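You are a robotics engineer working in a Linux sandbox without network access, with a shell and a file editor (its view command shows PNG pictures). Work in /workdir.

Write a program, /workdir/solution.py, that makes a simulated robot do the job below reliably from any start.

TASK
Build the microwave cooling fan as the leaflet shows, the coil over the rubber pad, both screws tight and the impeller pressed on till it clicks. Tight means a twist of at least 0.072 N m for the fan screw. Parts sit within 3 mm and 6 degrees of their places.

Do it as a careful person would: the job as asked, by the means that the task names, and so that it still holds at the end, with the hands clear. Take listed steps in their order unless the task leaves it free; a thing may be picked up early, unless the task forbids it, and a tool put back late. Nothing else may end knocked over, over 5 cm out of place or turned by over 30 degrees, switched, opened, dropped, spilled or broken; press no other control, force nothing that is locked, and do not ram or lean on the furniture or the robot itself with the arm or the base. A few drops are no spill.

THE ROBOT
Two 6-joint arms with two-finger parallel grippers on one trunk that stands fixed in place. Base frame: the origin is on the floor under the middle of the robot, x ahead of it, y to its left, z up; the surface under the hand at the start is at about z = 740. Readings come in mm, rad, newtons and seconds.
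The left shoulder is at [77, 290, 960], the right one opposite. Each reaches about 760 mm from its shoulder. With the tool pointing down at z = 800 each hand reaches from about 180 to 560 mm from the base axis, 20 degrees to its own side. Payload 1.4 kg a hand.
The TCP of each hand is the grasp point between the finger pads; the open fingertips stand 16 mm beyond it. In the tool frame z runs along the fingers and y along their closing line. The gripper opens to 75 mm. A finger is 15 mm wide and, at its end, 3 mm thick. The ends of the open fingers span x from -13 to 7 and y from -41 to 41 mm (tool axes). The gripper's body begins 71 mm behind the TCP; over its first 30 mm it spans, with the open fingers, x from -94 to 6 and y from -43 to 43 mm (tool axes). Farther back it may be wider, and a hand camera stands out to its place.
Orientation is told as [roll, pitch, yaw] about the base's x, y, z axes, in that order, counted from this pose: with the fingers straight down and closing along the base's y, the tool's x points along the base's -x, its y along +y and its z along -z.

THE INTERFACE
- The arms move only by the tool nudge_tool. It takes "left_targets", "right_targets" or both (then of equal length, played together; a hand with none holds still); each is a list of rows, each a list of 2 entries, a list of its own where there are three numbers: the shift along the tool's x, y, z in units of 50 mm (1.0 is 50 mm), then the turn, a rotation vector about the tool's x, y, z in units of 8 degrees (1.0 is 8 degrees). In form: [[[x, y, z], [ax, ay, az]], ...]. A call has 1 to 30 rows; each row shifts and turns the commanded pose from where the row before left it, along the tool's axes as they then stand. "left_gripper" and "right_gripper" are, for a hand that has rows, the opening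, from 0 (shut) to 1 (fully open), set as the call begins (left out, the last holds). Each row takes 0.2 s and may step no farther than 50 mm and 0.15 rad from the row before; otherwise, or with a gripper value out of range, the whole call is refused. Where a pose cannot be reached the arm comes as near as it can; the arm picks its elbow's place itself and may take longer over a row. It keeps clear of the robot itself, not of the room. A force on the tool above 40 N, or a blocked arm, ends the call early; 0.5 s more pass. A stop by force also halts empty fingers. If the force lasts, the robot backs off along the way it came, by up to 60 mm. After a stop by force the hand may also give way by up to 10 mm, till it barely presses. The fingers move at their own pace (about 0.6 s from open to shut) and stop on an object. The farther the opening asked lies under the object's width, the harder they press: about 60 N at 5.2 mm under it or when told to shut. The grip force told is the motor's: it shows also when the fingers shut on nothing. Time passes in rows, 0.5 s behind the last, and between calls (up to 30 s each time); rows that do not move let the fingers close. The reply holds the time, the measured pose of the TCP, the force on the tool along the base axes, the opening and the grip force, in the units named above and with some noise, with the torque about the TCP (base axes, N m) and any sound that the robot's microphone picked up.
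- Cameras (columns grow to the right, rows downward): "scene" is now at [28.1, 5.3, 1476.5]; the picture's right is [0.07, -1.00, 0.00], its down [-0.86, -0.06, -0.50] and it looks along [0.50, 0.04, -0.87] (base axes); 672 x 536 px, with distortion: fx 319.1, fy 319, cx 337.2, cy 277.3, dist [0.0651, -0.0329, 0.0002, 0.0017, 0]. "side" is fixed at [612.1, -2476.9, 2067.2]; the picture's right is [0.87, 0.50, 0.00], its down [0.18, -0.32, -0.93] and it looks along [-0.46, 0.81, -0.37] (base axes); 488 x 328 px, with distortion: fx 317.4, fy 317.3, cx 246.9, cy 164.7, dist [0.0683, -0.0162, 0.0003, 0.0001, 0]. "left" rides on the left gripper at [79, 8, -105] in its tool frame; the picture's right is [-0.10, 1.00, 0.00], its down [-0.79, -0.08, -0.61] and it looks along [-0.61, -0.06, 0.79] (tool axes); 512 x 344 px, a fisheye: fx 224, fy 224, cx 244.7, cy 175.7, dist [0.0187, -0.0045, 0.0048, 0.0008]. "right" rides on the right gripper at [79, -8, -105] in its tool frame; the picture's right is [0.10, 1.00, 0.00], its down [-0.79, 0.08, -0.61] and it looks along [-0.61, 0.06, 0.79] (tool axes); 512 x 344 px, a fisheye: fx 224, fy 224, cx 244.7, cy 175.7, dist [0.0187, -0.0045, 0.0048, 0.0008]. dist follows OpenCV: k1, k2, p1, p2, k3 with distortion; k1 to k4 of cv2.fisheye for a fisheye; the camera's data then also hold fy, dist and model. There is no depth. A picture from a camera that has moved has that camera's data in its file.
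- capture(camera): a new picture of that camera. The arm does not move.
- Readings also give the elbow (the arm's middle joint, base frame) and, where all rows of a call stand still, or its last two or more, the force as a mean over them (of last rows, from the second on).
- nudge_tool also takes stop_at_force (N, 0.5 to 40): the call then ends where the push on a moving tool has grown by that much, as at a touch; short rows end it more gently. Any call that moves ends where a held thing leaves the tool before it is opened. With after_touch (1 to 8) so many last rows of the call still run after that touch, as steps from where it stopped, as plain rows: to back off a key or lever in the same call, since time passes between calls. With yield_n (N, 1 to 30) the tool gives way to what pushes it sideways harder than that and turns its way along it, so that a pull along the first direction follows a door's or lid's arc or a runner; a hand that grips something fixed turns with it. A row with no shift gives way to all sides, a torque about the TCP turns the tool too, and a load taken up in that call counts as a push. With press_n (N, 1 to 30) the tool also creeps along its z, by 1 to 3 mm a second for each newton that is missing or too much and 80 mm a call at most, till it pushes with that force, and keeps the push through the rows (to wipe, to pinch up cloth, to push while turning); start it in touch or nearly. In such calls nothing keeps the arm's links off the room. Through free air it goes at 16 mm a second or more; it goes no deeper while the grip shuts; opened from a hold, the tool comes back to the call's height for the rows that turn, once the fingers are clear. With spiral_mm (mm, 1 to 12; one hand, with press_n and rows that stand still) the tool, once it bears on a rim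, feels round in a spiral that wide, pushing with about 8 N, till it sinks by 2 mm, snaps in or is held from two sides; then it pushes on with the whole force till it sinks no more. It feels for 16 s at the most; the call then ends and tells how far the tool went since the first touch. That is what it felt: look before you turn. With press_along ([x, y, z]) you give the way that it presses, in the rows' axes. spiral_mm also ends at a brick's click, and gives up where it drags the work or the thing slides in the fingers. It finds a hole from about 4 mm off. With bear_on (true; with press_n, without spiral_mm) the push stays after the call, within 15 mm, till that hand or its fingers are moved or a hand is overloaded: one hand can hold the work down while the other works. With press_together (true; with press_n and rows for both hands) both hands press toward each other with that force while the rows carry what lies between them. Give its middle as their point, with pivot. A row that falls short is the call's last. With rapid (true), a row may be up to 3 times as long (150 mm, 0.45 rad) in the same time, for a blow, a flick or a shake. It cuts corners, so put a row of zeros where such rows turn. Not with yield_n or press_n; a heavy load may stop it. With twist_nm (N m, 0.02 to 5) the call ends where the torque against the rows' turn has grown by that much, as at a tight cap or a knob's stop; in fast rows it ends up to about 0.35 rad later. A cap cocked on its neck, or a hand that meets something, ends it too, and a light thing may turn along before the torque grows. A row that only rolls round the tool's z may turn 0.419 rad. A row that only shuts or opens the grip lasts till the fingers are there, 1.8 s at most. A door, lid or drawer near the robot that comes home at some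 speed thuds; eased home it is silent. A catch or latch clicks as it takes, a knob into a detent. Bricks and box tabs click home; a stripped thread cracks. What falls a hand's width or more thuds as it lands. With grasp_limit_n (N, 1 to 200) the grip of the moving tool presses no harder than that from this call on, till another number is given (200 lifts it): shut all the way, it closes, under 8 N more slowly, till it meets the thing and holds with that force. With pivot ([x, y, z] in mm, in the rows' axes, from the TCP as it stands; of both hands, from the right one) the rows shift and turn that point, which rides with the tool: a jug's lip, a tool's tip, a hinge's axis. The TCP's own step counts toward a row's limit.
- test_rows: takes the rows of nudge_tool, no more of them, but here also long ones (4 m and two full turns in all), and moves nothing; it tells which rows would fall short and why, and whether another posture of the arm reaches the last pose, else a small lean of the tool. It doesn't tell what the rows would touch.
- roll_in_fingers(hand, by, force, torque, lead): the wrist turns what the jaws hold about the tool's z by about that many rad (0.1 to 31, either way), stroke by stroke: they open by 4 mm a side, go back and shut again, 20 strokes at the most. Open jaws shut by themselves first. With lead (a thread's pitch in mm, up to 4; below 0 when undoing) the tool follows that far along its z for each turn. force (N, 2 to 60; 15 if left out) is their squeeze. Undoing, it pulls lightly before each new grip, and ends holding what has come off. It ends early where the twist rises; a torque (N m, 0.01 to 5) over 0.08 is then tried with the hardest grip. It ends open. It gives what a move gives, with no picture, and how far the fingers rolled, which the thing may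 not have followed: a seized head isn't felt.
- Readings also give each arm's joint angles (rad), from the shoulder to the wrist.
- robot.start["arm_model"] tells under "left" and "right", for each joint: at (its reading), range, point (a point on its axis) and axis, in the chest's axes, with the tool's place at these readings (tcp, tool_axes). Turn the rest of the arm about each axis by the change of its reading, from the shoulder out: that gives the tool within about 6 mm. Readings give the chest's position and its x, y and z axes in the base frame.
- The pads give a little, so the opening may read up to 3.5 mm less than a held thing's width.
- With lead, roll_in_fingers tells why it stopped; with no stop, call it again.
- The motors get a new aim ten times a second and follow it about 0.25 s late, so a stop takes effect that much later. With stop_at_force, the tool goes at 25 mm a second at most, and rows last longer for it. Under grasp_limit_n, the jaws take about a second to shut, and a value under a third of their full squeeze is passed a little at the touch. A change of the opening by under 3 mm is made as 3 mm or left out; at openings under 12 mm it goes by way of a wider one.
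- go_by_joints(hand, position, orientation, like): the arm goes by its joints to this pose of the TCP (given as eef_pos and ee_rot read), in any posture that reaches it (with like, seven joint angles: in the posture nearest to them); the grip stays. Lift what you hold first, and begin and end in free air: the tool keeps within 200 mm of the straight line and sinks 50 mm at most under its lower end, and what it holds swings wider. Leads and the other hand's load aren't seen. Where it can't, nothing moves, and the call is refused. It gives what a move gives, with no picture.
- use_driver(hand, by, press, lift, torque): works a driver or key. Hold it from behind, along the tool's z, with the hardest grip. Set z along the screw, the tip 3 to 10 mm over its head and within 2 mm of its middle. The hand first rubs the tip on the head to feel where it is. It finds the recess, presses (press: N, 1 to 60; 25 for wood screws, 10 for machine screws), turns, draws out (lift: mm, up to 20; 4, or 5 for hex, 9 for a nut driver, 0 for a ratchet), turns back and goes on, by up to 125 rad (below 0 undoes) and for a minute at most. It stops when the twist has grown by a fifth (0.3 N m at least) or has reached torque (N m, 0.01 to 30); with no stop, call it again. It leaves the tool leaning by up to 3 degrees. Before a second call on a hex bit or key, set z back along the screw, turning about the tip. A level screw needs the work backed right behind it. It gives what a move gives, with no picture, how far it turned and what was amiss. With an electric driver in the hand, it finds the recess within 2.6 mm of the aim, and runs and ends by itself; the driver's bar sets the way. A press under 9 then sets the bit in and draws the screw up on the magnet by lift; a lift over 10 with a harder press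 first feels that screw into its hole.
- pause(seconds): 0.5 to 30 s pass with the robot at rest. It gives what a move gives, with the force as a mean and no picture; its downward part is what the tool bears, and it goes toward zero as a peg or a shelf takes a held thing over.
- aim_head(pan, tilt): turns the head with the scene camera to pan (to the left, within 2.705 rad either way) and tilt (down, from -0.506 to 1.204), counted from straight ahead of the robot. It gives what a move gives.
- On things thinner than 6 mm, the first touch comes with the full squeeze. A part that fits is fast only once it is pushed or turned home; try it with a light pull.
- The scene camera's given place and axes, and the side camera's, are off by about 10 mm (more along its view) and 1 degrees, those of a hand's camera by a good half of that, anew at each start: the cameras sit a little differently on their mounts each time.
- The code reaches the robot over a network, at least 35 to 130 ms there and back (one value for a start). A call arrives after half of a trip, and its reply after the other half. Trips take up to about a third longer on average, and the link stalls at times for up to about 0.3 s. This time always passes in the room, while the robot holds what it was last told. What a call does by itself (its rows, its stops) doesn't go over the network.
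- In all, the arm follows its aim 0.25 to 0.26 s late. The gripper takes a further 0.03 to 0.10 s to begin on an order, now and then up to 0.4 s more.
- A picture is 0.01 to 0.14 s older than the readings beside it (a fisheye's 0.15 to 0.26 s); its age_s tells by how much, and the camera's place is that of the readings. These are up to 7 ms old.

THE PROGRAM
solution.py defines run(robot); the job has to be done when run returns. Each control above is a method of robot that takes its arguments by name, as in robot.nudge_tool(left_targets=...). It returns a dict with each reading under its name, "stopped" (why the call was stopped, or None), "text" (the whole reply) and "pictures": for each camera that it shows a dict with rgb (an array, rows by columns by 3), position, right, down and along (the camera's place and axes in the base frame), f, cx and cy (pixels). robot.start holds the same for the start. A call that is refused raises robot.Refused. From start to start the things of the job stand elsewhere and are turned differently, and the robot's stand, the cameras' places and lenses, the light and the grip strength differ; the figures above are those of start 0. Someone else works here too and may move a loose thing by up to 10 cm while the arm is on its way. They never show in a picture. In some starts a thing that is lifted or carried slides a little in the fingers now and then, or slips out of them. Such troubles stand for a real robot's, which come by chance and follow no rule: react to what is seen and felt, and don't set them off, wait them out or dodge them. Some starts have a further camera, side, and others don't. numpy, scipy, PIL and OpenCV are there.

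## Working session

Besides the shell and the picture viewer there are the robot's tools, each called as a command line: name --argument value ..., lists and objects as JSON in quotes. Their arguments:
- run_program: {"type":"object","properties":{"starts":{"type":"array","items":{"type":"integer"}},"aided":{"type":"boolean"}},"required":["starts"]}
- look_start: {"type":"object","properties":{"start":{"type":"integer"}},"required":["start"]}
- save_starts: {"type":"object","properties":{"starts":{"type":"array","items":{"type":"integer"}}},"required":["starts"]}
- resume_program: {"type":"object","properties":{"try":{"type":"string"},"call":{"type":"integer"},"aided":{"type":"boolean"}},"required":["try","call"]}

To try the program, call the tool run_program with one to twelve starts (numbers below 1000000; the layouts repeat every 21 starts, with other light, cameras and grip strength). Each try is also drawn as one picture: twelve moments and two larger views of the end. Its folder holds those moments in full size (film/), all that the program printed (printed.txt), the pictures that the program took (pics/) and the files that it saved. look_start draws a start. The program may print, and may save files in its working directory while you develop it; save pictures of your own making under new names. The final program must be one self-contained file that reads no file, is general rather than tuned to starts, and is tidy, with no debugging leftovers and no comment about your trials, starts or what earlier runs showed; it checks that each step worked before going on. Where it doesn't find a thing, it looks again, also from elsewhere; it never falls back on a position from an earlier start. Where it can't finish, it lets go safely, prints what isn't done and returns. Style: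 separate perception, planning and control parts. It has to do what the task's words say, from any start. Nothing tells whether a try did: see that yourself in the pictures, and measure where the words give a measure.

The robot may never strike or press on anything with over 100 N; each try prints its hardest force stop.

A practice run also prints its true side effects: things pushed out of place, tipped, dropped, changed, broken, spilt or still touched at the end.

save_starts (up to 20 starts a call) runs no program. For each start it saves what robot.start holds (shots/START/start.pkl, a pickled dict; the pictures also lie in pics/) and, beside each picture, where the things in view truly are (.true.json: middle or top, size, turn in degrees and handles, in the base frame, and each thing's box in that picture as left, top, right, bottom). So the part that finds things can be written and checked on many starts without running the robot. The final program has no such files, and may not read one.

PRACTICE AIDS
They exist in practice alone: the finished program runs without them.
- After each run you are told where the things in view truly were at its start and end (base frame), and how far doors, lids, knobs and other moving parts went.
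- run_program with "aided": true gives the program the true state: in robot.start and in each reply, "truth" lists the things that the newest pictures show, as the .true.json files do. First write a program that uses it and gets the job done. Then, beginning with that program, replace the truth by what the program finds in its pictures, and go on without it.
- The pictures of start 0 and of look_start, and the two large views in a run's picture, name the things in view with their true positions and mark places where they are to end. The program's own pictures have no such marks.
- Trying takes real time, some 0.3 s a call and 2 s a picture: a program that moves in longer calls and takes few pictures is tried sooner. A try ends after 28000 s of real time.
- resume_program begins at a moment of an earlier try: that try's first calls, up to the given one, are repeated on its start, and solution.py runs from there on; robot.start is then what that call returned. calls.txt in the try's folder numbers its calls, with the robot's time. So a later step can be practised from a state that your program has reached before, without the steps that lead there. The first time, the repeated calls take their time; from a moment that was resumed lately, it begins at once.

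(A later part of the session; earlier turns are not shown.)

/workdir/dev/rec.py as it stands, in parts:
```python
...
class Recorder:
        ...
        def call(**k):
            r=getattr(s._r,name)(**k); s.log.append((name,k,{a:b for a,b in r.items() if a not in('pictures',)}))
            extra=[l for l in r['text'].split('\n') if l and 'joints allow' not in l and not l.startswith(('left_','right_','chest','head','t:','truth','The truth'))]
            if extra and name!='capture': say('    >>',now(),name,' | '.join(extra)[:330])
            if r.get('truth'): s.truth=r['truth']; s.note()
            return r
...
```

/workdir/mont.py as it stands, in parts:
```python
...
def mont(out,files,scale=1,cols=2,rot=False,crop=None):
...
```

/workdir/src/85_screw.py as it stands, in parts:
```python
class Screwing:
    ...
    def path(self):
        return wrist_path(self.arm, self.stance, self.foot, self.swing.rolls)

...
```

run_program --starts '[218,219,211,213,215,210,220,226]' --aided true

```text
start 218: the program ran to its end; ended at 440 s after 263 calls; force stops 0; side effects: none; picture: runs/024_start218/film.png
truly, at the start (base frame, mm): fan base middle [494.0, 92.0, 776.0], turned 107.0 degrees; rubber grommet middle [548.0, 333.0, 745.0], turned 27.0 degrees; brass spacer middle [394.0, 91.0, 745.0], turned -130.0 degrees; rubber grommet middle [347.0, 336.0, 745.0], turned -120.0 degrees; flat bearing bridge middle [398.0, 422.0, 744.0], turned -120.0 degrees; fan rotor middle [341.0, 132.0, 781.0], turned 48.0 degrees; fan stator middle [447.0, 247.0, 754.0], turned -54.0 degrees; blue bearing bridge middle [650.0, -6.0, 746.0], turned 22.0 degrees; thrust collar middle [436.0, 318.0, 745.0], turned -153.0 degrees; fan impeller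 middle [614.0, -117.0, 753.0], turned 81.0 degrees; fan screw block middle [492.0, -100.0, 748.0], turned -90.0 degrees; rotor block middle [602.0, 290.0, 749.0], turned -90.0 degrees; stator rest middle [546.0, 410.0, 745.0], turned -90.0 degrees; green screwdriver middle [488.0, -248.0, 755.0], turned 9.0 degrees
truly, at the end (base frame, mm): fan base middle [494.0, 92.0, 776.0], turned 107.0 degrees; rubber grommet middle [503.0, 71.0, 757.0], turned -12.0 degrees; brass spacer middle [691.0, 178.0, 745.0], turned 96.0 degrees; brass spacer middle [503.0, 72.0, 775.0], turned -157.0 degrees; rubber grommet middle [490.0, 114.0, 757.0], turned 25.0 degrees; brass spacer middle [490.0, 114.0, 775.0], turned -157.0 degrees; brass spacer middle [658.0, 214.0, 745.0], turned -98.0 degrees; flat bearing bridge middle [497.0, 92.0, 766.0], turned 107.0 degrees; fan rotor middle [337.0, 190.0, 754.0], turned 4.0 degrees; fan stator middle [447.0, 247.0, 754.0], turned -54.0 degrees; blue bearing bridge middle [650.0, -6.0, 746.0], turned 22.0 degrees; thrust collar middle [436.0, 318.0, 745.0], turned -153.0 degrees; fan impeller middle [614.0, -117.0, 753.0], turned 81.0 degrees; fan screw middle [406.0, -43.0, 744.0], turned -75.0 degrees; fan screw middle [629.0, 110.0, 744.0], turned -100.0 degrees; green screwdriver middle [488.0, -248.0, 755.0], turned 9.0 degrees
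Trouble: the fingers did not get hold of the rotor.
Trouble: the fingers did not get hold of the rotor.
Trouble: the fingers did not get hold of the rotor.
Trouble: the fingers did not get hold of the rotor.
Trouble: the fingers did not get hold of the rotor.
Trouble: the rotor is not where it was.
Given up, as the rotor is not where it was. Not done: fit the rotor; fit the stator; fit the spacer; fit the spacer; fit the blue bridge; fit the screw; fit the screw; tighten a screw; tighten a screw; fit the collar; fit the impeller.

start 219: the program ran to its end; ended at 2312 s after 1311 calls; force stops 0; side effects: none; picture: runs/024_start219/film.png
truly, at the start (base frame, mm): fan base middle [459.0, 21.0, 776.0], turned -86.0 degrees; rubber grommet middle [490.0, 129.0, 745.0], turned 171.0 degrees; brass spacer middle [314.0, 276.0, 745.0], turned -176.0 degrees; rubber grommet middle [337.0, 379.0, 745.0], turned -160.0 degrees; brass spacer middle [566.0, -7.0, 745.0], turned 118.0 degrees; brass spacer middle [352.0, -34.0, 745.0], turned -118.0 degrees; flat bearing bridge middle [305.0, 24.0, 744.0], turned -74.0 degrees; fan rotor middle [362.0, 181.0, 781.0], turned 172.0 degrees; fan stator middle [412.0, 355.0, 754.0], turned 129.0 degrees; blue bearing bridge middle [310.0, 151.0, 746.0], turned -107.0 degrees; thrust collar middle [370.0, -119.0, 745.0], turned -38.0 degrees; fan impeller middle [564.0, -158.0, 753.0], turned -88.0 degrees; stator rest middle [496.0, 310.0, 745.0], turned -90.0 degrees; rotor block middle [552.0, 190.0, 749.0], turned -90.0 degrees; fan screw block middle [442.0, -200.0, 748.0], turned -90.0 degrees
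truly, at the end (base frame, mm): fan base middle [458.0, 21.0, 776.0], turned -86.0 degrees; rubber grommet middle [454.0, 43.0, 757.0], turned 163.0 degrees; brass spacer middle [457.0, -2.0, 775.0], turned 127.0 degrees; rubber grommet middle [457.0, -2.0, 757.0], turned -53.0 degrees; brass spacer middle [457.0, -2.0, 803.0], turned 168.0 degrees; flat bearing bridge middle [456.0, 21.0, 766.0], turned -85.0 degrees; fan stator middle [470.0, 21.0, 789.0], turned -86.0 degrees; blue bearing bridge middle [455.0, 21.0, 814.0], turned -85.0 degrees; thrust collar middle [473.0, 9.0, 808.0], turned -66.0 degrees; fan impeller middle [564.0, -158.0, 753.0], turned -88.0 degrees; stator rest middle [496.0, 310.0, 745.0], turned -90.0 degrees; green screwdriver middle [553.0, -318.0, 755.0], turned 27.0 degrees; fan screw block middle [442.0, -200.0, 748.0], turned -90.0 degrees; rotor block middle [552.0, 190.0, 749.0], turned -90.0 degrees
Trouble: the blue bridge does not go onto the rotor.
Trouble: the fingers have missed the screw's head.
Trouble: the fingers have missed the screw's head.
Trouble: the screw is tight before its head is down.
Trouble: the collar does not go onto the rotor.
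Trouble: the collar is not in its place.
Trouble: no collar lies within reach.
Trouble: no collar lies within reach.
Trouble: no collar lies within reach.
Trouble: no collar lies within reach.
Given up, as no collar lies within reach. Not done: fit the collar; fit the impeller.

start 211: the program ran to its end; ended at 1930 s after 1133 calls; force stops 0; side effects: none; picture: runs/024_start211/film.png
truly, at the start (base frame, mm): fan base middle [462.0, -37.0, 776.0], turned -91.0 degrees; rubber grommet middle [271.0, -81.0, 745.0], turned -16.0 degrees; brass spacer middle [360.0, -179.0, 745.0], turned -62.0 degrees; brass spacer middle [370.0, 218.0, 745.0], turned 91.0 degrees; rubber grommet middle [249.0, -10.0, 745.0], turned -174.0 degrees; brass spacer middle [370.0, 108.0, 745.0], turned 52.0 degrees; brass spacer middle [272.0, 249.0, 745.0], turned 45.0 degrees; flat bearing bridge middle [350.0, 290.0, 744.0], turned -164.0 degrees; fan rotor middle [305.0, 163.0, 781.0], turned 53.0 degrees; fan stator middle [338.0, -3.0, 754.0], turned 166.0 degrees; blue bearing bridge middle [231.0, 125.0, 746.0], turned -88.0 degrees; thrust collar middle [333.0, -88.0, 745.0], turned -10.0 degrees; fan impeller middle [523.0, -188.0, 753.0], turned 81.0 degrees; fan screw middle [369.0, -134.0, 744.0], turned -176.0 degrees; fan screw block middle [392.0, -250.0, 748.0], turned -90.0 degrees; stator rest middle [446.0, 260.0, 745.0], turned -90.0 degrees
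truly, at the end (base frame, mm): fan base middle [462.0, -37.0, 776.0], turned -91.0 degrees; rubber grommet middle [459.0, -15.0, 757.0], turned 36.0 degrees; brass spacer middle [459.0, -15.0, 775.0], turned -4.0 degrees; brass spacer middle [460.0, -14.0, 803.0], turned -129.0 degrees; rubber grommet middle [459.0, -60.0, 757.0], turned 32.0 degrees; brass spacer middle [459.0, -60.0, 775.0], turned 39.0 degrees; brass spacer middle [459.0, -60.0, 803.0], turned 50.0 degrees; flat bearing bridge middle [459.0, -37.0, 766.0], turned 89.0 degrees; fan rotor middle [459.0, -37.0, 799.0], turned 23.0 degrees; fan stator middle [474.0, -37.0, 789.0], turned -91.0 degrees; blue bearing bridge middle [459.0, -37.0, 814.0], turned -91.0 degrees; thrust collar middle [333.0, -88.0, 745.0], turned -10.0 degrees; fan impeller middle [523.0, -188.0, 753.0], turned 81.0 degrees; fan screw middle [460.0, -14.0, 811.0], turned 57.0 degrees; fan screw middle [456.0, -117.0, 743.0], turned -147.0 degrees; green screwdriver middle [493.0, -377.0, 755.0], turned 31.0 degrees
Trouble: the base is not where it was.
Trouble: the right arm does not reach there.
Trouble: the left arm does not reach there.
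Trouble: the fingers do not come down round the screw.
Trouble: the screw is tight before its head is down.
Trouble: the screw is tight before its head is down.
Trouble: the fingers have missed the screw's head.
Trouble: the screw is tight before its head is down.
Trouble: the fingers have missed the screw's head.
Trouble: the fingers have missed the screw's head.
Trouble: the fingers have missed the screw's head.
Trouble: the fingers have missed the screw's head.
Trouble: the fingers have missed the screw's head.
Trouble: the fingers have missed the screw's head.
Trouble: the fingers have missed the screw's head.
Given up, as the fingers have missed the screw's head. Not done: tighten a screw; fit the collar; fit the impeller.

start 213: the program ran to its end; ended at 1346 s after 804 calls; force stops 0; side effects: none; picture: runs/024_start213/film.png
truly, at the start (base frame, mm): fan base middle [467.0, 5.0, 776.0], turned -104.0 degrees; rubber grommet middle [524.0, -150.0, 745.0], turned 86.0 degrees; rubber grommet middle [421.0, 165.0, 745.0], turned 102.0 degrees; brass spacer middle [309.0, -1.0, 745.0], turned -4.0 degrees; brass spacer middle [490.0, -131.0, 745.0], turned -111.0 degrees; flat bearing bridge middle [386.0, 345.0, 744.0], turned -15.0 degrees; fan rotor middle [618.0, 49.0, 781.0], turned 17.0 degrees; fan stator middle [469.0, 292.0, 758.0], turned -36.0 degrees; blue bearing bridge middle [403.0, -116.0, 746.0], turned -20.0 degrees; fan impeller middle [539.0, -234.0, 753.0], turned -12.0 degrees; fan screw middle [326.0, -118.0, 744.0], turned 144.0 degrees; stator rest middle [486.0, 249.0, 745.0], turned -89.0 degrees; fan screw block middle [442.0, -250.0, 748.0], turned -90.0 degrees; rotor block middle [552.0,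 140.0, 749.0], turned -90.0 degrees; green screwdriver middle [424.0, -402.0, 755.0], turned 25.0 degrees
truly, at the end (base frame, mm): fan base middle [467.0, 5.0, 776.0], turned -104.0 degrees; rubber grommet middle [460.0, -16.0, 757.0], turned -59.0 degrees; brass spacer middle [459.0, -17.0, 803.0], turned -107.0 degrees; brass spacer middle [471.0, 27.0, 803.0], turned 108.0 degrees; rubber grommet middle [471.0, 28.0, 757.0], turned 89.0 degrees; brass spacer middle [471.0, 28.0, 775.0], turned 164.0 degrees; brass spacer middle [459.0, -16.0, 775.0], turned 113.0 degrees; flat bearing bridge middle [465.0, 6.0, 766.0], turned 76.0 degrees; fan rotor middle [465.0, 6.0, 798.0], turned -23.0 degrees; fan stator middle [479.0, 2.0, 789.0], turned -105.0 degrees; blue bearing bridge middle [465.0, 6.0, 814.0], turned -104.0 degrees; thrust collar middle [619.0, -40.0, 745.0], turned -169.0 degrees; fan impeller middle [539.0, -234.0, 753.0], turned -12.0 degrees; fan screw middle [414.0, -4.0, 755.0], turned 90.0 degrees; fan screw middle [446.0, -29.0, 755.0], turned 120.0 degrees; green screwdriver middle [424.0, -402.0, 755.0], turned 25.0 degrees
Trouble: the spacer is not where it was.
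Trouble: the spacer does not go home.
Trouble: the right arm does not reach there.
Trouble: the fingers have missed the screw's head.
Trouble: the fingers have missed the screw's head.
Trouble: the fingers have missed the screw's head.
Trouble: the fingers have missed the screw's head.
Trouble: the fingers have missed the screw's head.
Trouble: the fingers have missed the screw's head.
Given up, as the fingers have missed the screw's head. Not done: tighten a screw; tighten a screw; fit the collar; fit the impeller.

start 215: the program ran to its end; ended at 1083 s after 610 calls; force stops 0; side effects: none; picture: runs/024_start215/film.png
truly, at the start (base frame, mm): fan base middle [362.0, -56.0, 776.0], turned 51.0 degrees; rubber grommet middle [605.0, 45.0, 745.0], turned -8.0 degrees; brass spacer middle [549.0, -170.0, 745.0], turned -168.0 degrees; brass spacer middle [559.0, 126.0, 745.0], turned 35.0 degrees; rubber grommet middle [518.0, -79.0, 745.0], turned -172.0 degrees; flat bearing bridge middle [594.0, 218.0, 744.0], turned 95.0 degrees; fan rotor middle [513.0, 160.0, 781.0], turned 43.0 degrees; fan stator middle [496.0, 28.0, 754.0], turned 73.0 degrees; blue bearing bridge middle [254.0, -133.0, 746.0], turned 23.0 degrees; thrust collar middle [602.0, -135.0, 745.0], turned -158.0 degrees; fan impeller middle [379.0, -261.0, 753.0], turned -4.0 degrees; fan screw middle [308.0, 70.0, 744.0], turned 134.0 degrees; fan screw middle [209.0, -100.0, 743.0], turned -153.0 degrees; fan screw block middle [277.0, -206.0, 748.0], turned -135.0 degrees; green screwdriver middle [268.0, -320.0, 755.0], turned -54.0 degrees; leaflet middle [711.0, -292.0, 873.0], turned -130.0 degrees
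truly, at the end (base frame, mm): fan base middle [362.0, -56.0, 776.0], turned 51.0 degrees; brass spacer middle [350.0, -75.0, 775.0], turned 50.0 degrees; rubber grommet middle [350.0, -75.0, 757.0], turned -130.0 degrees; brass spacer middle [350.0, -75.0, 803.0], turned -116.0 degrees; flat bearing bridge middle [364.0, -57.0, 766.0], turned 51.0 degrees; fan rotor middle [364.0, -58.0, 798.0], turned -144.0 degrees; fan stator middle [353.0, -49.0, 789.0], turned 51.0 degrees; blue bearing bridge middle [364.0, -58.0, 814.0], turned 52.0 degrees; thrust collar middle [602.0, -135.0, 745.0], turned -158.0 degrees; fan impeller middle [379.0, -261.0, 753.0], turned -4.0 degrees; fan screw middle [350.0, -73.0, 819.0], turned -117.0 degrees; fan screw middle [209.0, -100.0, 743.0], turned -153.0 degrees; green screwdriver middle [268.0, -320.0, 755.0], turned -54.0 degrees; fan screw block middle [277.0, -206.0, 748.0], turned -135.0 degrees
Trouble: the grommet does not go home.
Trouble: the flat bridge is not where it was.
Trouble: the spacer is not where it was.
Trouble: the screw is not where it was.
Trouble: the fingers do not come down round the screw.
Trouble: the screw is not where it was.
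Trouble: the screw is not where it was.
Trouble: the screw is not where it was.
Trouble: the screw is not where it was.
Trouble: there is no free way for the arm.
Given up, as there is no free way for the arm. Not done: fit the screw; tighten a screw; tighten a screw; fit the collar; fit the impeller.

start 210: the program ran to its end; ended at 902 s after 538 calls; force stops 0; side effects: fm screw1 is still touched; picture: runs/024_start210/film.png
truly, at the start (base frame, mm): fan base middle [529.0, -91.0, 776.0], turned 88.0 degrees; rubber grommet middle [321.0, -45.0, 745.0], turned 178.0 degrees; brass spacer middle [433.0, -152.0, 745.0], turned -34.0 degrees; brass spacer middle [373.0, 146.0, 745.0], turned -84.0 degrees; rubber grommet middle [701.0, 143.0, 745.0], turned 179.0 degrees; brass spacer middle [384.0, -315.0, 745.0], turned 168.0 degrees; brass spacer middle [383.0, 16.0, 745.0], turned 168.0 degrees; flat bearing bridge middle [427.0, -80.0, 744.0], turned 115.0 degrees; fan rotor middle [355.0, -276.0, 781.0], turned -178.0 degrees; fan stator middle [508.0, 253.0, 754.0], turned 85.0 degrees; blue bearing bridge middle [346.0, -117.0, 746.0], turned 45.0 degrees; fan impeller middle [564.0, -348.0, 753.0], turned -85.0 degrees; stator rest middle [496.0, 160.0, 745.0], turned -90.0 degrees; fan screw block middle [442.0, -350.0, 748.0], turned -90.0 degrees; rotor block middle [552.0, 40.0, 749.0], turned -90.0 degrees; green screwdriver middle [525.0, -462.0, 755.0], turned -18.0 degrees
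truly, at the end (base frame, mm): fan base middle [528.0, -90.0, 776.0], turned 90.0 degrees; rubber grommet middle [530.0, -112.0, 757.0], turned 17.0 degrees; brass spacer middle [530.0, -113.0, 775.0], turned -49.0 degrees; brass spacer middle [530.0, -67.0, 803.0], turned -114.0 degrees; rubber grommet middle [530.0, -67.0, 757.0], turned 60.0 degrees; brass spacer middle [530.0, -67.0, 775.0], turned 171.0 degrees; brass spacer middle [530.0, -112.0, 803.0], turned 135.0 degrees; flat bearing bridge middle [530.0, -90.0, 766.0], turned 90.0 degrees; fan rotor middle [530.0, -90.0, 798.0], turned 16.0 degrees; fan stator middle [515.0, -90.0, 789.0], turned 90.0 degrees; blue bearing bridge middle [530.0, -90.0, 814.0], turned -90.0 degrees; fan impeller middle [564.0, -348.0, 753.0], turned -85.0 degrees; fan screw middle [531.0, -110.0, 819.0], turned -137.0 degrees; fan screw middle [624.0, -66.0, 836.0], turned -132.0 degrees; rotor block middle [552.0, 40.0, 749.0], turned -90.0 degrees; leaflet middle [794.0, -194.0, 873.0], turned -92.0 degrees
Trouble: the grommet does not go onto the base.
Trouble: the right arm does not reach there.
Trouble: the right arm does not reach there.
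Trouble: there is no room to put the screw down.
Trouble: there is no room to put the screw down.
Trouble: there is no room to put the screw down.
Trouble: there is no room to put the screw down.
Trouble: there is no room to put the screw down.
Given up, as there is no room to put the screw down. Not done: fit the screw; tighten a screw; tighten a screw; fit the collar; fit the impeller.
The hands could not be withdrawn: there is no room to put the screw down.

start 220: the program ran to its end; ended at 601 s after 326 calls; force stops 1, the hardest at 40 N; side effects: none; picture: runs/024_start220/film.png
truly, at the start (base frame, mm): fan base middle [484.0, -38.0, 776.0], turned -93.0 degrees; rubber grommet middle [744.0, 168.0, 745.0], turned -44.0 degrees; brass spacer middle [427.0, 363.0, 745.0], turned 55.0 degrees; rubber grommet middle [504.0, 117.0, 745.0], turned -5.0 degrees; brass spacer middle [424.0, 221.0, 745.0], turned -105.0 degrees; flat bearing bridge middle [611.0, 61.0, 744.0], turned 77.0 degrees; fan rotor middle [345.0, 280.0, 781.0], turned 162.0 degrees; fan stator middle [585.0, 282.0, 758.0], turned 110.0 degrees; blue bearing bridge middle [378.0, -100.0, 746.0], turned 107.0 degrees; thrust collar middle [349.0, 103.0, 745.0], turned 149.0 degrees; fan impeller middle [389.0, -269.0, 753.0], turned -21.0 degrees; fan screw middle [330.0, -106.0, 743.0], turned -70.0 degrees; fan screw block middle [492.0, -250.0, 748.0], turned -90.0 degrees; stator rest middle [533.0, 255.0, 745.0], turned -94.0 degrees
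truly, at the end (base frame, mm): fan base middle [484.0, -38.0, 776.0], turned -93.0 degrees; rubber grommet middle [480.0, -60.0, 757.0], turned 83.0 degrees; brass spacer middle [427.0, 363.0, 745.0], turned 55.0 degrees; brass spacer middle [670.0, 283.0, 745.0], turned 63.0 degrees; rubber grommet middle [482.0, -15.0, 757.0], turned -6.0 degrees; brass spacer middle [483.0, -16.0, 775.0], turned -112.0 degrees; brass spacer middle [480.0, -60.0, 775.0], turned 136.0 degrees; flat bearing bridge middle [482.0, -37.0, 766.0], turned 87.0 degrees; fan rotor middle [341.0, 335.0, 754.0], turned -176.0 degrees; fan stator middle [585.0, 282.0, 758.0], turned 110.0 degrees; blue bearing bridge middle [378.0, -100.0, 746.0], turned 107.0 degrees; thrust collar middle [349.0, 103.0, 745.0], turned 149.0 degrees; fan impeller middle [389.0, -269.0, 753.0], turned -21.0 degrees; fan screw middle [330.0, -106.0, 743.0], turned -70.0 degrees; green screwdriver middle [480.0, -405.0, 755.0], turned -1.0 degrees; fan screw block middle [492.0, -250.0, 748.0], turned -90.0 degrees
Trouble: the left arm was stopped: stopped in row 5 (left hand): the force on the tool passed its limit at 40 N (the readings are from after the stop); the commanded pose is now the measured one.
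Trouble: the fingers did not get hold of the rotor.
Trouble: the fingers did not get hold of the rotor.
Trouble: the fingers did not get hold of the rotor.
Trouble: the fingers did not get hold of the rotor.
Trouble: the fingers did not get hold of the rotor.
Trouble: the fingers did not get hold of the rotor.
Given up, as the fingers did not get hold of the rotor. Not done: fit the rotor; fit the stator; fit the spacer; fit the spacer; fit the blue bridge; fit the screw; fit the screw; tighten a screw; tighten a screw; fit the collar; fit the impeller.

start 226: the program ran to its end; ended at 1092 s after 546 calls; force stops 0; side effects: none; picture: runs/024_start226/film.png
truly, at the start (base frame, mm): fan base middle [510.0, 18.0, 776.0], turned 162.0 degrees; rubber grommet middle [388.0, 5.0, 745.0], turned -162.0 degrees; brass spacer middle [518.0, -107.0, 745.0], turned -153.0 degrees; rubber grommet middle [469.0, -89.0, 745.0], turned -12.0 degrees; brass spacer middle [327.0, 49.0, 745.0], turned 72.0 degrees; brass spacer middle [360.0, 140.0, 745.0], turned 78.0 degrees; flat bearing bridge middle [426.0, 419.0, 744.0], turned -73.0 degrees; fan rotor middle [419.0, 249.0, 781.0], turned -56.0 degrees; fan stator middle [461.0, 428.0, 756.0], turned 11.0 degrees; blue bearing bridge middle [315.0, 88.0, 746.0], turned -179.0 degrees; thrust collar middle [480.0, 219.0, 745.0], turned -49.0 degrees; fan impeller middle [575.0, -231.0, 753.0], turned -180.0 degrees; fan screw block middle [442.0, -200.0, 748.0], turned -90.0 degrees; green screwdriver middle [408.0, -331.0, 755.0], turned -6.0 degrees; stator rest middle [496.0, 310.0, 745.0], turned -90.0 degrees
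truly, at the end (base frame, mm): fan base middle [510.0, 18.0, 776.0], turned 162.0 degrees; rubber grommet middle [524.0, -13.0, 757.0], turned 120.0 degrees; brass spacer middle [616.0, 175.0, 745.0], turned -153.0 degrees; brass spacer middle [518.0, -107.0, 745.0], turned -153.0 degrees; rubber grommet middle [489.0, 28.0, 757.0], turned -46.0 degrees; brass spacer middle [532.0, 13.0, 770.0], turned 47.0 degrees; brass spacer middle [489.0, 27.0, 776.0], turned 55.0 degrees; flat bearing bridge middle [510.0, 20.0, 764.0], turned 162.0 degrees; fan rotor middle [410.0, 190.0, 754.0], turned -7.0 degrees; fan stator middle [368.0, -87.0, 754.0], turned 151.0 degrees; blue bearing bridge middle [315.0, 88.0, 746.0], turned -179.0 degrees; thrust collar middle [480.0, 219.0, 745.0], turned -49.0 degrees; fan impeller middle [575.0, -231.0, 753.0], turned -180.0 degrees; fan screw middle [340.0, -2.0, 743.0], turned -102.0 degrees; fan screw middle [507.0, 141.0, 743.0], turned 87.0 degrees; green screwdriver middle [408.0, -331.0, 755.0], turned -6.0 degrees
Trouble: the grommet is not where it was.
Trouble: the grommet is not where it was.
Trouble: the base is not where it was.
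Trouble: the base is not where it was.
Trouble: the base is not where it was.
Trouble: the base is not where it was.
Trouble: the base is not where it was.
Trouble: the spacer does not go home.
Trouble: the fingers did not get hold of the rotor.
Trouble: the rotor is not where it was.
Trouble: the rotor is not where it was.
Trouble: the rotor is not where it was.
Trouble: the rotor is not where it was.
Trouble: the rotor is not where it was.
Given up, as the rotor is not where it was. Not done: fit the rotor; fit the stator; fit the spacer; fit the spacer; fit the blue bridge; fit the screw; fit the screw; tighten a screw; tighten a screw; fit the collar; fit the impeller.
```

```bash
cd /workdir; grep -h "END" runs/024_*/say.txt; for s in 218 220 226; do echo "== $s"; awk '/PLAN rotor/{c++} c==1' runs/024_start$s/say.txt | grep -v "truth" | cut -c1-200 | head -24; done
```

```text
END rss 286 MB
END rss 304 MB
END rss 276 MB
END rss 291 MB
END rss 278 MB
END rss 299 MB
END rss 276 MB
END rss 287 MB
== 218
[209] PLAN rotor left  cost 0.4 [351.92 126.35 781.67] tilt 0.20 0.20 J6 1.8 grip 6
  ~ [211] resight rotor q0.62 n179 d [ 0.4 -3.1 -5. ] [5 4 0] colour 0.84
     land [212] [ 0.08  1.61 -0.05]
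  ~ [213] resight rotor q0.66 n180 d [-0.1 -0.8 -0.2] [11  6  0] colour 0.72
     wrist [214] left [ 0. 18. 79.] short [-0.  -0.4 -6.8] lead [-3. 25. 14.]
     wrist [215] left [  0.   7. -32.] short [ 0.  -0.7  0.7] lead [-3. 25. 12.]
    [215] in hand error [ 0.57  0.57 -1.17]
    [216] closed 10.6 59.1 N [-9.45  0.   69.98]
[216] TROUBLE the fingers did not get hold of the rotor
== 220
[261] PLAN rotor left  cost 0.7 [333.81 284.32 781.13] tilt 0.40 0.40 J6 1.8 grip 6
    >> [262] nudge_tool stops so far: 1, the hardest at 40 N
    >> [263] nudge_tool stops so far: 1, the hardest at 40 N
  ~ [264] resight rotor q0.59 n177 d [ 1.2  4.5 -3.8] [15  1  0] colour 0.99
    >> [265] nudge_tool stops so far: 1, the hardest at 40 N
     land [265] [-1.78 -0.99 -0.76]
  ~ [266] resight rotor q0.80 n176 d [ 0.5 -1.1 -4.3] [ 4 -7  0] colour 0.98
    >> [267] nudge_tool stops so far: 1, the hardest at 40 N
     wrist [267] left [  0.   0. -49.] short [ 0.  -0.   3.7] lead [-5.  2. 14.]
    [267] in hand error [-0.94  0.09  3.63]
    >> [268] nudge_tool stops so far: 1, the hardest at 40 N
    >> [269] nudge_tool stops so far: 1, the hardest at 40 N
     land [269] [-1.17  0.59 -0.43]
  ~ [270] resight rotor q0.75 n177 d [ 0.4  1.7 -1.2] [ 1 -2  0] colour 0.96
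    >> [271] nudge_tool stops so far: 1, the hardest at 40 N
     wrist [271] left [  0. -10. -53.] short [ 0.  -2.2 -3.7] lead [-4. 25. 16.]
    [271] in hand error [-0.    0.24  0.2 ]
    >> [272] nudge_tool stops so far: 1, the hardest at 40 N
    [272] closed 10.7 51.4 N [-22.91  -0.    67.65]
[272] TROUBLE the fingers did not get hold of the rotor
    >> [273] nudge_tool stops so far: 1, the hardest at 40 N
    >> [274] nudge_tool stops so far: 1, the hardest at 40 N
    >> [275] nudge_tool stops so far: 1, the hardest at 40 N
== 226
[489] PLAN rotor left  cost 1.0 [417.88 240.59 780.69] tilt 0.40 0.40 J6 2.0 grip 6
  ~ [492] resight rotor q0.58 n171 d [ 8.   1.  -3.9] [ 0 -8  0] colour 0.96
     land [493] [0.56 0.06 0.95]
  ~ [494] resight rotor q0.64 n179 d [ 0.3  0.3 -3.3] [4 9 0] colour 0.98
    [494] in hand error [-1.72 -0.12  3.92]
     land [496] [0.65 0.43 0.8 ]
  ~ [497] resight rotor q0.70 n175 d [-0.1 -0.2 -0.2] [ 1 -1  0] colour 0.96
     wrist [498] left [ 0.  4. 19.] short [-0.   2.8 -2.5] lead [ 3. 23. 24.]
    [498] in hand error [-0.02  0.15  1.47]
    [499] closed 0.0 42.9 N [-23.57   0.    68.65]
[499] TROUBLE the fingers did not get hold of the rotor
```

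```bash
cd /workdir && cat dev/st.py dev/sl.sh dev/tools.py | head -90; cat mont.py
```

```text
import sys,re,glob
for f in sorted(glob.glob(f'/workdir/runs/{sys.argv[1]}*/say.txt')):
    out=[]; last=''
    for l in open(f):
        n=lambda s:[float(x) for x in re.findall(r'-?\d+\.?\d*',s)]
        if ' PLAN ' in l:
            m=re.search(r'PLAN (.*?) (left|right) (relay)?.*tilt (\S+) (\S+) J6 (\S+)',l); out.append('\n  %s %s%s t%s/%s j%s:'%(m[1][:6],m[2][0],' RELAY' if m[3] else '',m[4],m[5],m[6]))
        elif 'contact above' in l: out.append('c%.1f'%n(l)[-1])
        elif 'trim miss' in l: v=n(l); out.append('| m%.1f d%.1f'%(v[1],v[2])); last='dip' if v[2]<3.5 else ''
        elif 'rub depth' in l: out.append('r%.1f'%n(l)[1])
        elif 'look: off' in l and last=='dip': out.append('L%.1f'%-n(l)[3]); last=''
        elif '] seat' in l: out.append('s%.1f'%n(l)[3])
        elif 'GONE' in l or 'FAILED' in l: out.append(l.strip()[:70])
    print(f.split('/')[3],*out)
#!/bin/bash
# sl.sh RUN FROM TO [grep -v pattern]: log between two patterns
awk -v a="$2" -v b="$3" '$0~a{p=1} p{print} p&&b!=""&&$0~b{exit}' runs/$1/say.txt | grep -v "${4:-^  ~}" | sed 's/  */ /g' | cut -c1-${W:-140}
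import pickle,glob,sys,time
from types import SimpleNamespace as NS
from mont import mont
np.set_printoptions(precision=2,suppress=True,linewidth=170)
def draw(items,scale=4,pad=12,size=None,gamma=.7,flip=True):
    """items: (sight, frame)"""
    pts=[s.edges(M)[1:] for s,M in items]; rgb=items[0][0].picture.rgb
    A=np.vstack([p for p,_ in pts]+[np.empty((0,2))])
    if not len(A): A=np.array([[0,0],[512,344]])
    lo=np.maximum(A.min(0)-pad,0).astype(int); hi=np.minimum(A.max(0)+pad,[512,344]).astype(int)
    if size: scale=size/(hi-lo).max()
    im=cv2.resize((255*(rgb[lo[1]:hi[1],lo[0]:hi[0],::-1]/255.)**gamma).astype(np.uint8),None,fx=scale,fy=scale,interpolation=cv2.INTER_CUBIC)
    for (px,n),col in zip(pts,[(0,255,0),(255,0,255),(255,255,0),(0,0,255)]*9):
        for p,m in zip((px-lo+.5)*scale-.5,n):
            t=np.array([m[1],-m[0]])*1.5; cv2.line(im,tuple(np.rint((p-t)*8).astype(int)),tuple(np.rint((p+t)*8).astype(int)),col,1,cv2.LINE_AA,3)
    return np.ascontiguousarray(im[::-1,::-1]) if flip else im
def bundle(groups,make,d,keys,iters=4,sig=1.5,reaches=(3,2,1.5)):
    """groups: list of dict(sights=[(picture,camera,arg,screens)],frame,expected,spread); make(d,arg)->Shape"""
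    d0=dict(d)
    for it in range(iters):
        H=np.eye(len(keys))/sig**2; b=-np.array([d[k]-d0[k] for k in keys])/sig**2; Q=[]; cache={}
        def shapes(arg):
            if arg not in cache: cache[arg]=[make(d,arg)]+[make({**d,k:d[k]+1e-4},arg) for k in keys]
            return cache[arg]
        for g in groups:
            S=[Sight(p,shapes(a)[0],c,sc) for p,c,a,sc in g['sights']]; f=fit_pose(S,g['frame'],np.diag(np.array(g['spread'],float)**2),reaches,g['expected']); g['frame']=M=f.frame; g['fit']=f; g['S']=S; Q.append(f.quality)
            AA=[];BB=[];rr=[];ww=[]
            for s,(p,c,a,sc) in zip(S,g['sights']):
                T=inverse(c)@M; eye=inverse(T)[:3,3]; P,px,n=s.edges(M)
                if not len(P): continue
                allp=s.shape.edges(eye)[0]; idx=norm(allp[None]-P[:,None]).argmin(1)
                A=[]
                for x in shapes(a)[1:]:
                    e=x.edges(eye)[0]; A.append(((p.project(apply(T,e[idx]))-px)*n).sum(1)/1e-4 if len(e)==len(allp) else np.zeros(len(idx)))
                B,r,w=s.linearised(M,2); AA.append(np.array(A).T);BB.append(B);rr.append(r);ww.append(w/(1+(r/.7)**2)*2)
            if not AA: continue
            A,B,r,w=map(np.concatenate,(AA,BB,rr,ww)); Pr=np.diag(1/np.array(g['spread'],float)**2); dr=to_twist(inverse(g['expected'])@M)
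            Hb=np.linalg.inv(B.T@(B*w[:,None])+Pr); C=A.T@(B*w[:,None])
            H+=A.T@(A*w[:,None])-C@Hb@C.T; b+=A.T@(w*r)-C@Hb@(B.T@(w*r)-Pr@dr)
        for k,dx in zip(keys,np.linalg.solve(H,b)): d[k]+=dx
    sd=np.sqrt(np.diag(np.linalg.inv(H)))
    print('quality %.2f'%np.mean(Q),' '.join('%s=%.2f(%.2f)'%(k,d[k],s) for k,s in zip(keys,sd)))
    return d
import sys,cv2,numpy as np
# usage: mont.py out scale cols rot files...
def mont(out,files,scale=1,cols=2,rot=False,crop=None):
    ims=[]
    for f in files:
        im=cv2.imread(f) if isinstance(f,str) else f
        if crop: im=im[crop[1]:crop[3],crop[0]:crop[2]]
        if rot: im=im[::-1,::-1]
        im=cv2.resize(im,None,fx=scale,fy=scale,interpolation=cv2.INTER_CUBIC)
        if isinstance(f,str): cv2.putText(im,f.split('/')[-1],(5,18),0,.6,(0,0,255),2)
        ims.append(im)
    h=max(i.shape[0] for i in ims);w=max(i.shape[1] for i in ims)
    ims=[cv2.copyMakeBorder(i,0,h-i.shape[0],0,w-i.shape[1],0) for i in ims]
    while len(ims)%cols: ims.append(ims[0]*0)
    cv2.imwrite(out,np.vstack([np.hstack(ims[i:i+cols]) for i in range(0,len(ims),cols)]))
if __name__=='__main__': mont(sys.argv[1],sys.argv[5:],float(sys.argv[2]),int(sys.argv[3]),int(sys.argv[4]))
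```

```bash
cd /workdir && cat > dev/m.py <<'EOF'
import sys,glob,cv2
sys.path.insert(0,'/workdir')
from mont import mont
# m.py COLS SCALE start:call[-call][/tag] ... (run from env R)
import os,pickle
R=os.environ.get('R','024'); ims=[]
for a in sys.argv[3:]:
    s,c=a.split(':'); c=[int(x) for x in c.split('-')]
    for f in sorted(glob.glob(f'/workdir/runs/{R}_start{s}/seen/*.jpg')):
        if c[0]<=int(os.path.basename(f)[:4])<=c[-1]: ims.append(cv2.imread(f))
mont('/workdir/v/a.png',ims,float(sys.argv[2]),int(sys.argv[1]))
EOF
rm -f v/a.png; python dev/m.py 6 1.0 218:211-213 220:264-270 226:492-497; for s in 219 211 213 215 210; do grep -A14 "PLAN rotor" runs/024_start$s/say.txt | grep "resight\|closed\|PLAN\|in hand" | cut -c1-130; done; ls runs/024_start218/pics | head -3
```

```text
[210] PLAN rotor left  cost 0.3 [351.31 191.73 782.05] tilt 0.10 0.10 J6 -1.5 grip 6
  ~ [212] resight rotor q0.56 n181 d [ 2.3 -4.2 -1.2] [-2 -6  0] colour 0.72
  ~ [214] resight rotor q0.59 n179 d [ 1.1  1.6 -0. ] [0 1 0] colour 0.69
    [216] in hand error [-0.19  0.26  0.65]
    [217] closed 4.8 60.4 N [-6.01  0.   72.36]
[199] PLAN rotor right  cost 0.5 [300.99 163.32 781.6 ] tilt 0.20 0.20 J6 1.7 grip 6
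  ~ [201] resight rotor q0.61 n180 d [ 2.   0.9 -3.4] [-1  2  0] colour 0.80
  ~ [203] resight rotor q0.65 n178 d [ 0.6 -0.  -0.2] [6 4 0] colour 0.74
    [204] in hand error [ 0.11 -0.31  0.61]
    [205] closed 4.8 58.2 N [-10.82  -0.    71.6 ]
[276] PLAN rotor left  cost 1.2 [614.88  53.93 781.29] tilt 0.60 0.60 J6 1.3 grip 6
  ~ [279] resight rotor q0.51 n198 d [ 2.1  3.7 -0.4] [ 0 -5  0] colour 0.56
  ~ [281] resight rotor q0.55 n202 d [-0.5 -2.4 -0.3] [-2  1  0] colour 0.56
    [283] in hand error [ 1.06 -0.57  0.77]
    [284] closed 4.9 60.1 N [35.24  0.   62.07]
[294] PLAN rotor left  cost 0.3 [514.72 177.42 780.89] tilt 0.10 0.10 J6 -1.6 grip 6
  ~ [296] resight rotor q0.58 n182 d [-0.2 -5.4 -1.7] [-4 -1  0] colour 0.73
  ~ [298] resight rotor q0.64 n178 d [ 0.1  1.8 -0.8] [5 8 0] colour 0.67
    [299] in hand error [0.14 0.08 0.71]
    [300] closed 4.8 60.2 N [-5.94 -0.   72.4 ]
[294] PLAN rotor right  cost 0.6 [ 365.28 -271.74  781.97] tilt 0.30 0.30 J6 1.8 grip 6
  ~ [296] resight rotor q0.61 n177 d [ 1.9  0.3 -2.3] [2 4 0] colour 0.84
  ~ [298] resight rotor q0.67 n171 d [ 1.1  0.5 -2.4] [-6 -3  0] colour 0.79
    [299] in hand error [-0.05  0.12  0.56]
    [300] closed 4.8 59.5 N [-17.36  -0.    70.01]
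000_left.json
000_left.png
000_right.json
```

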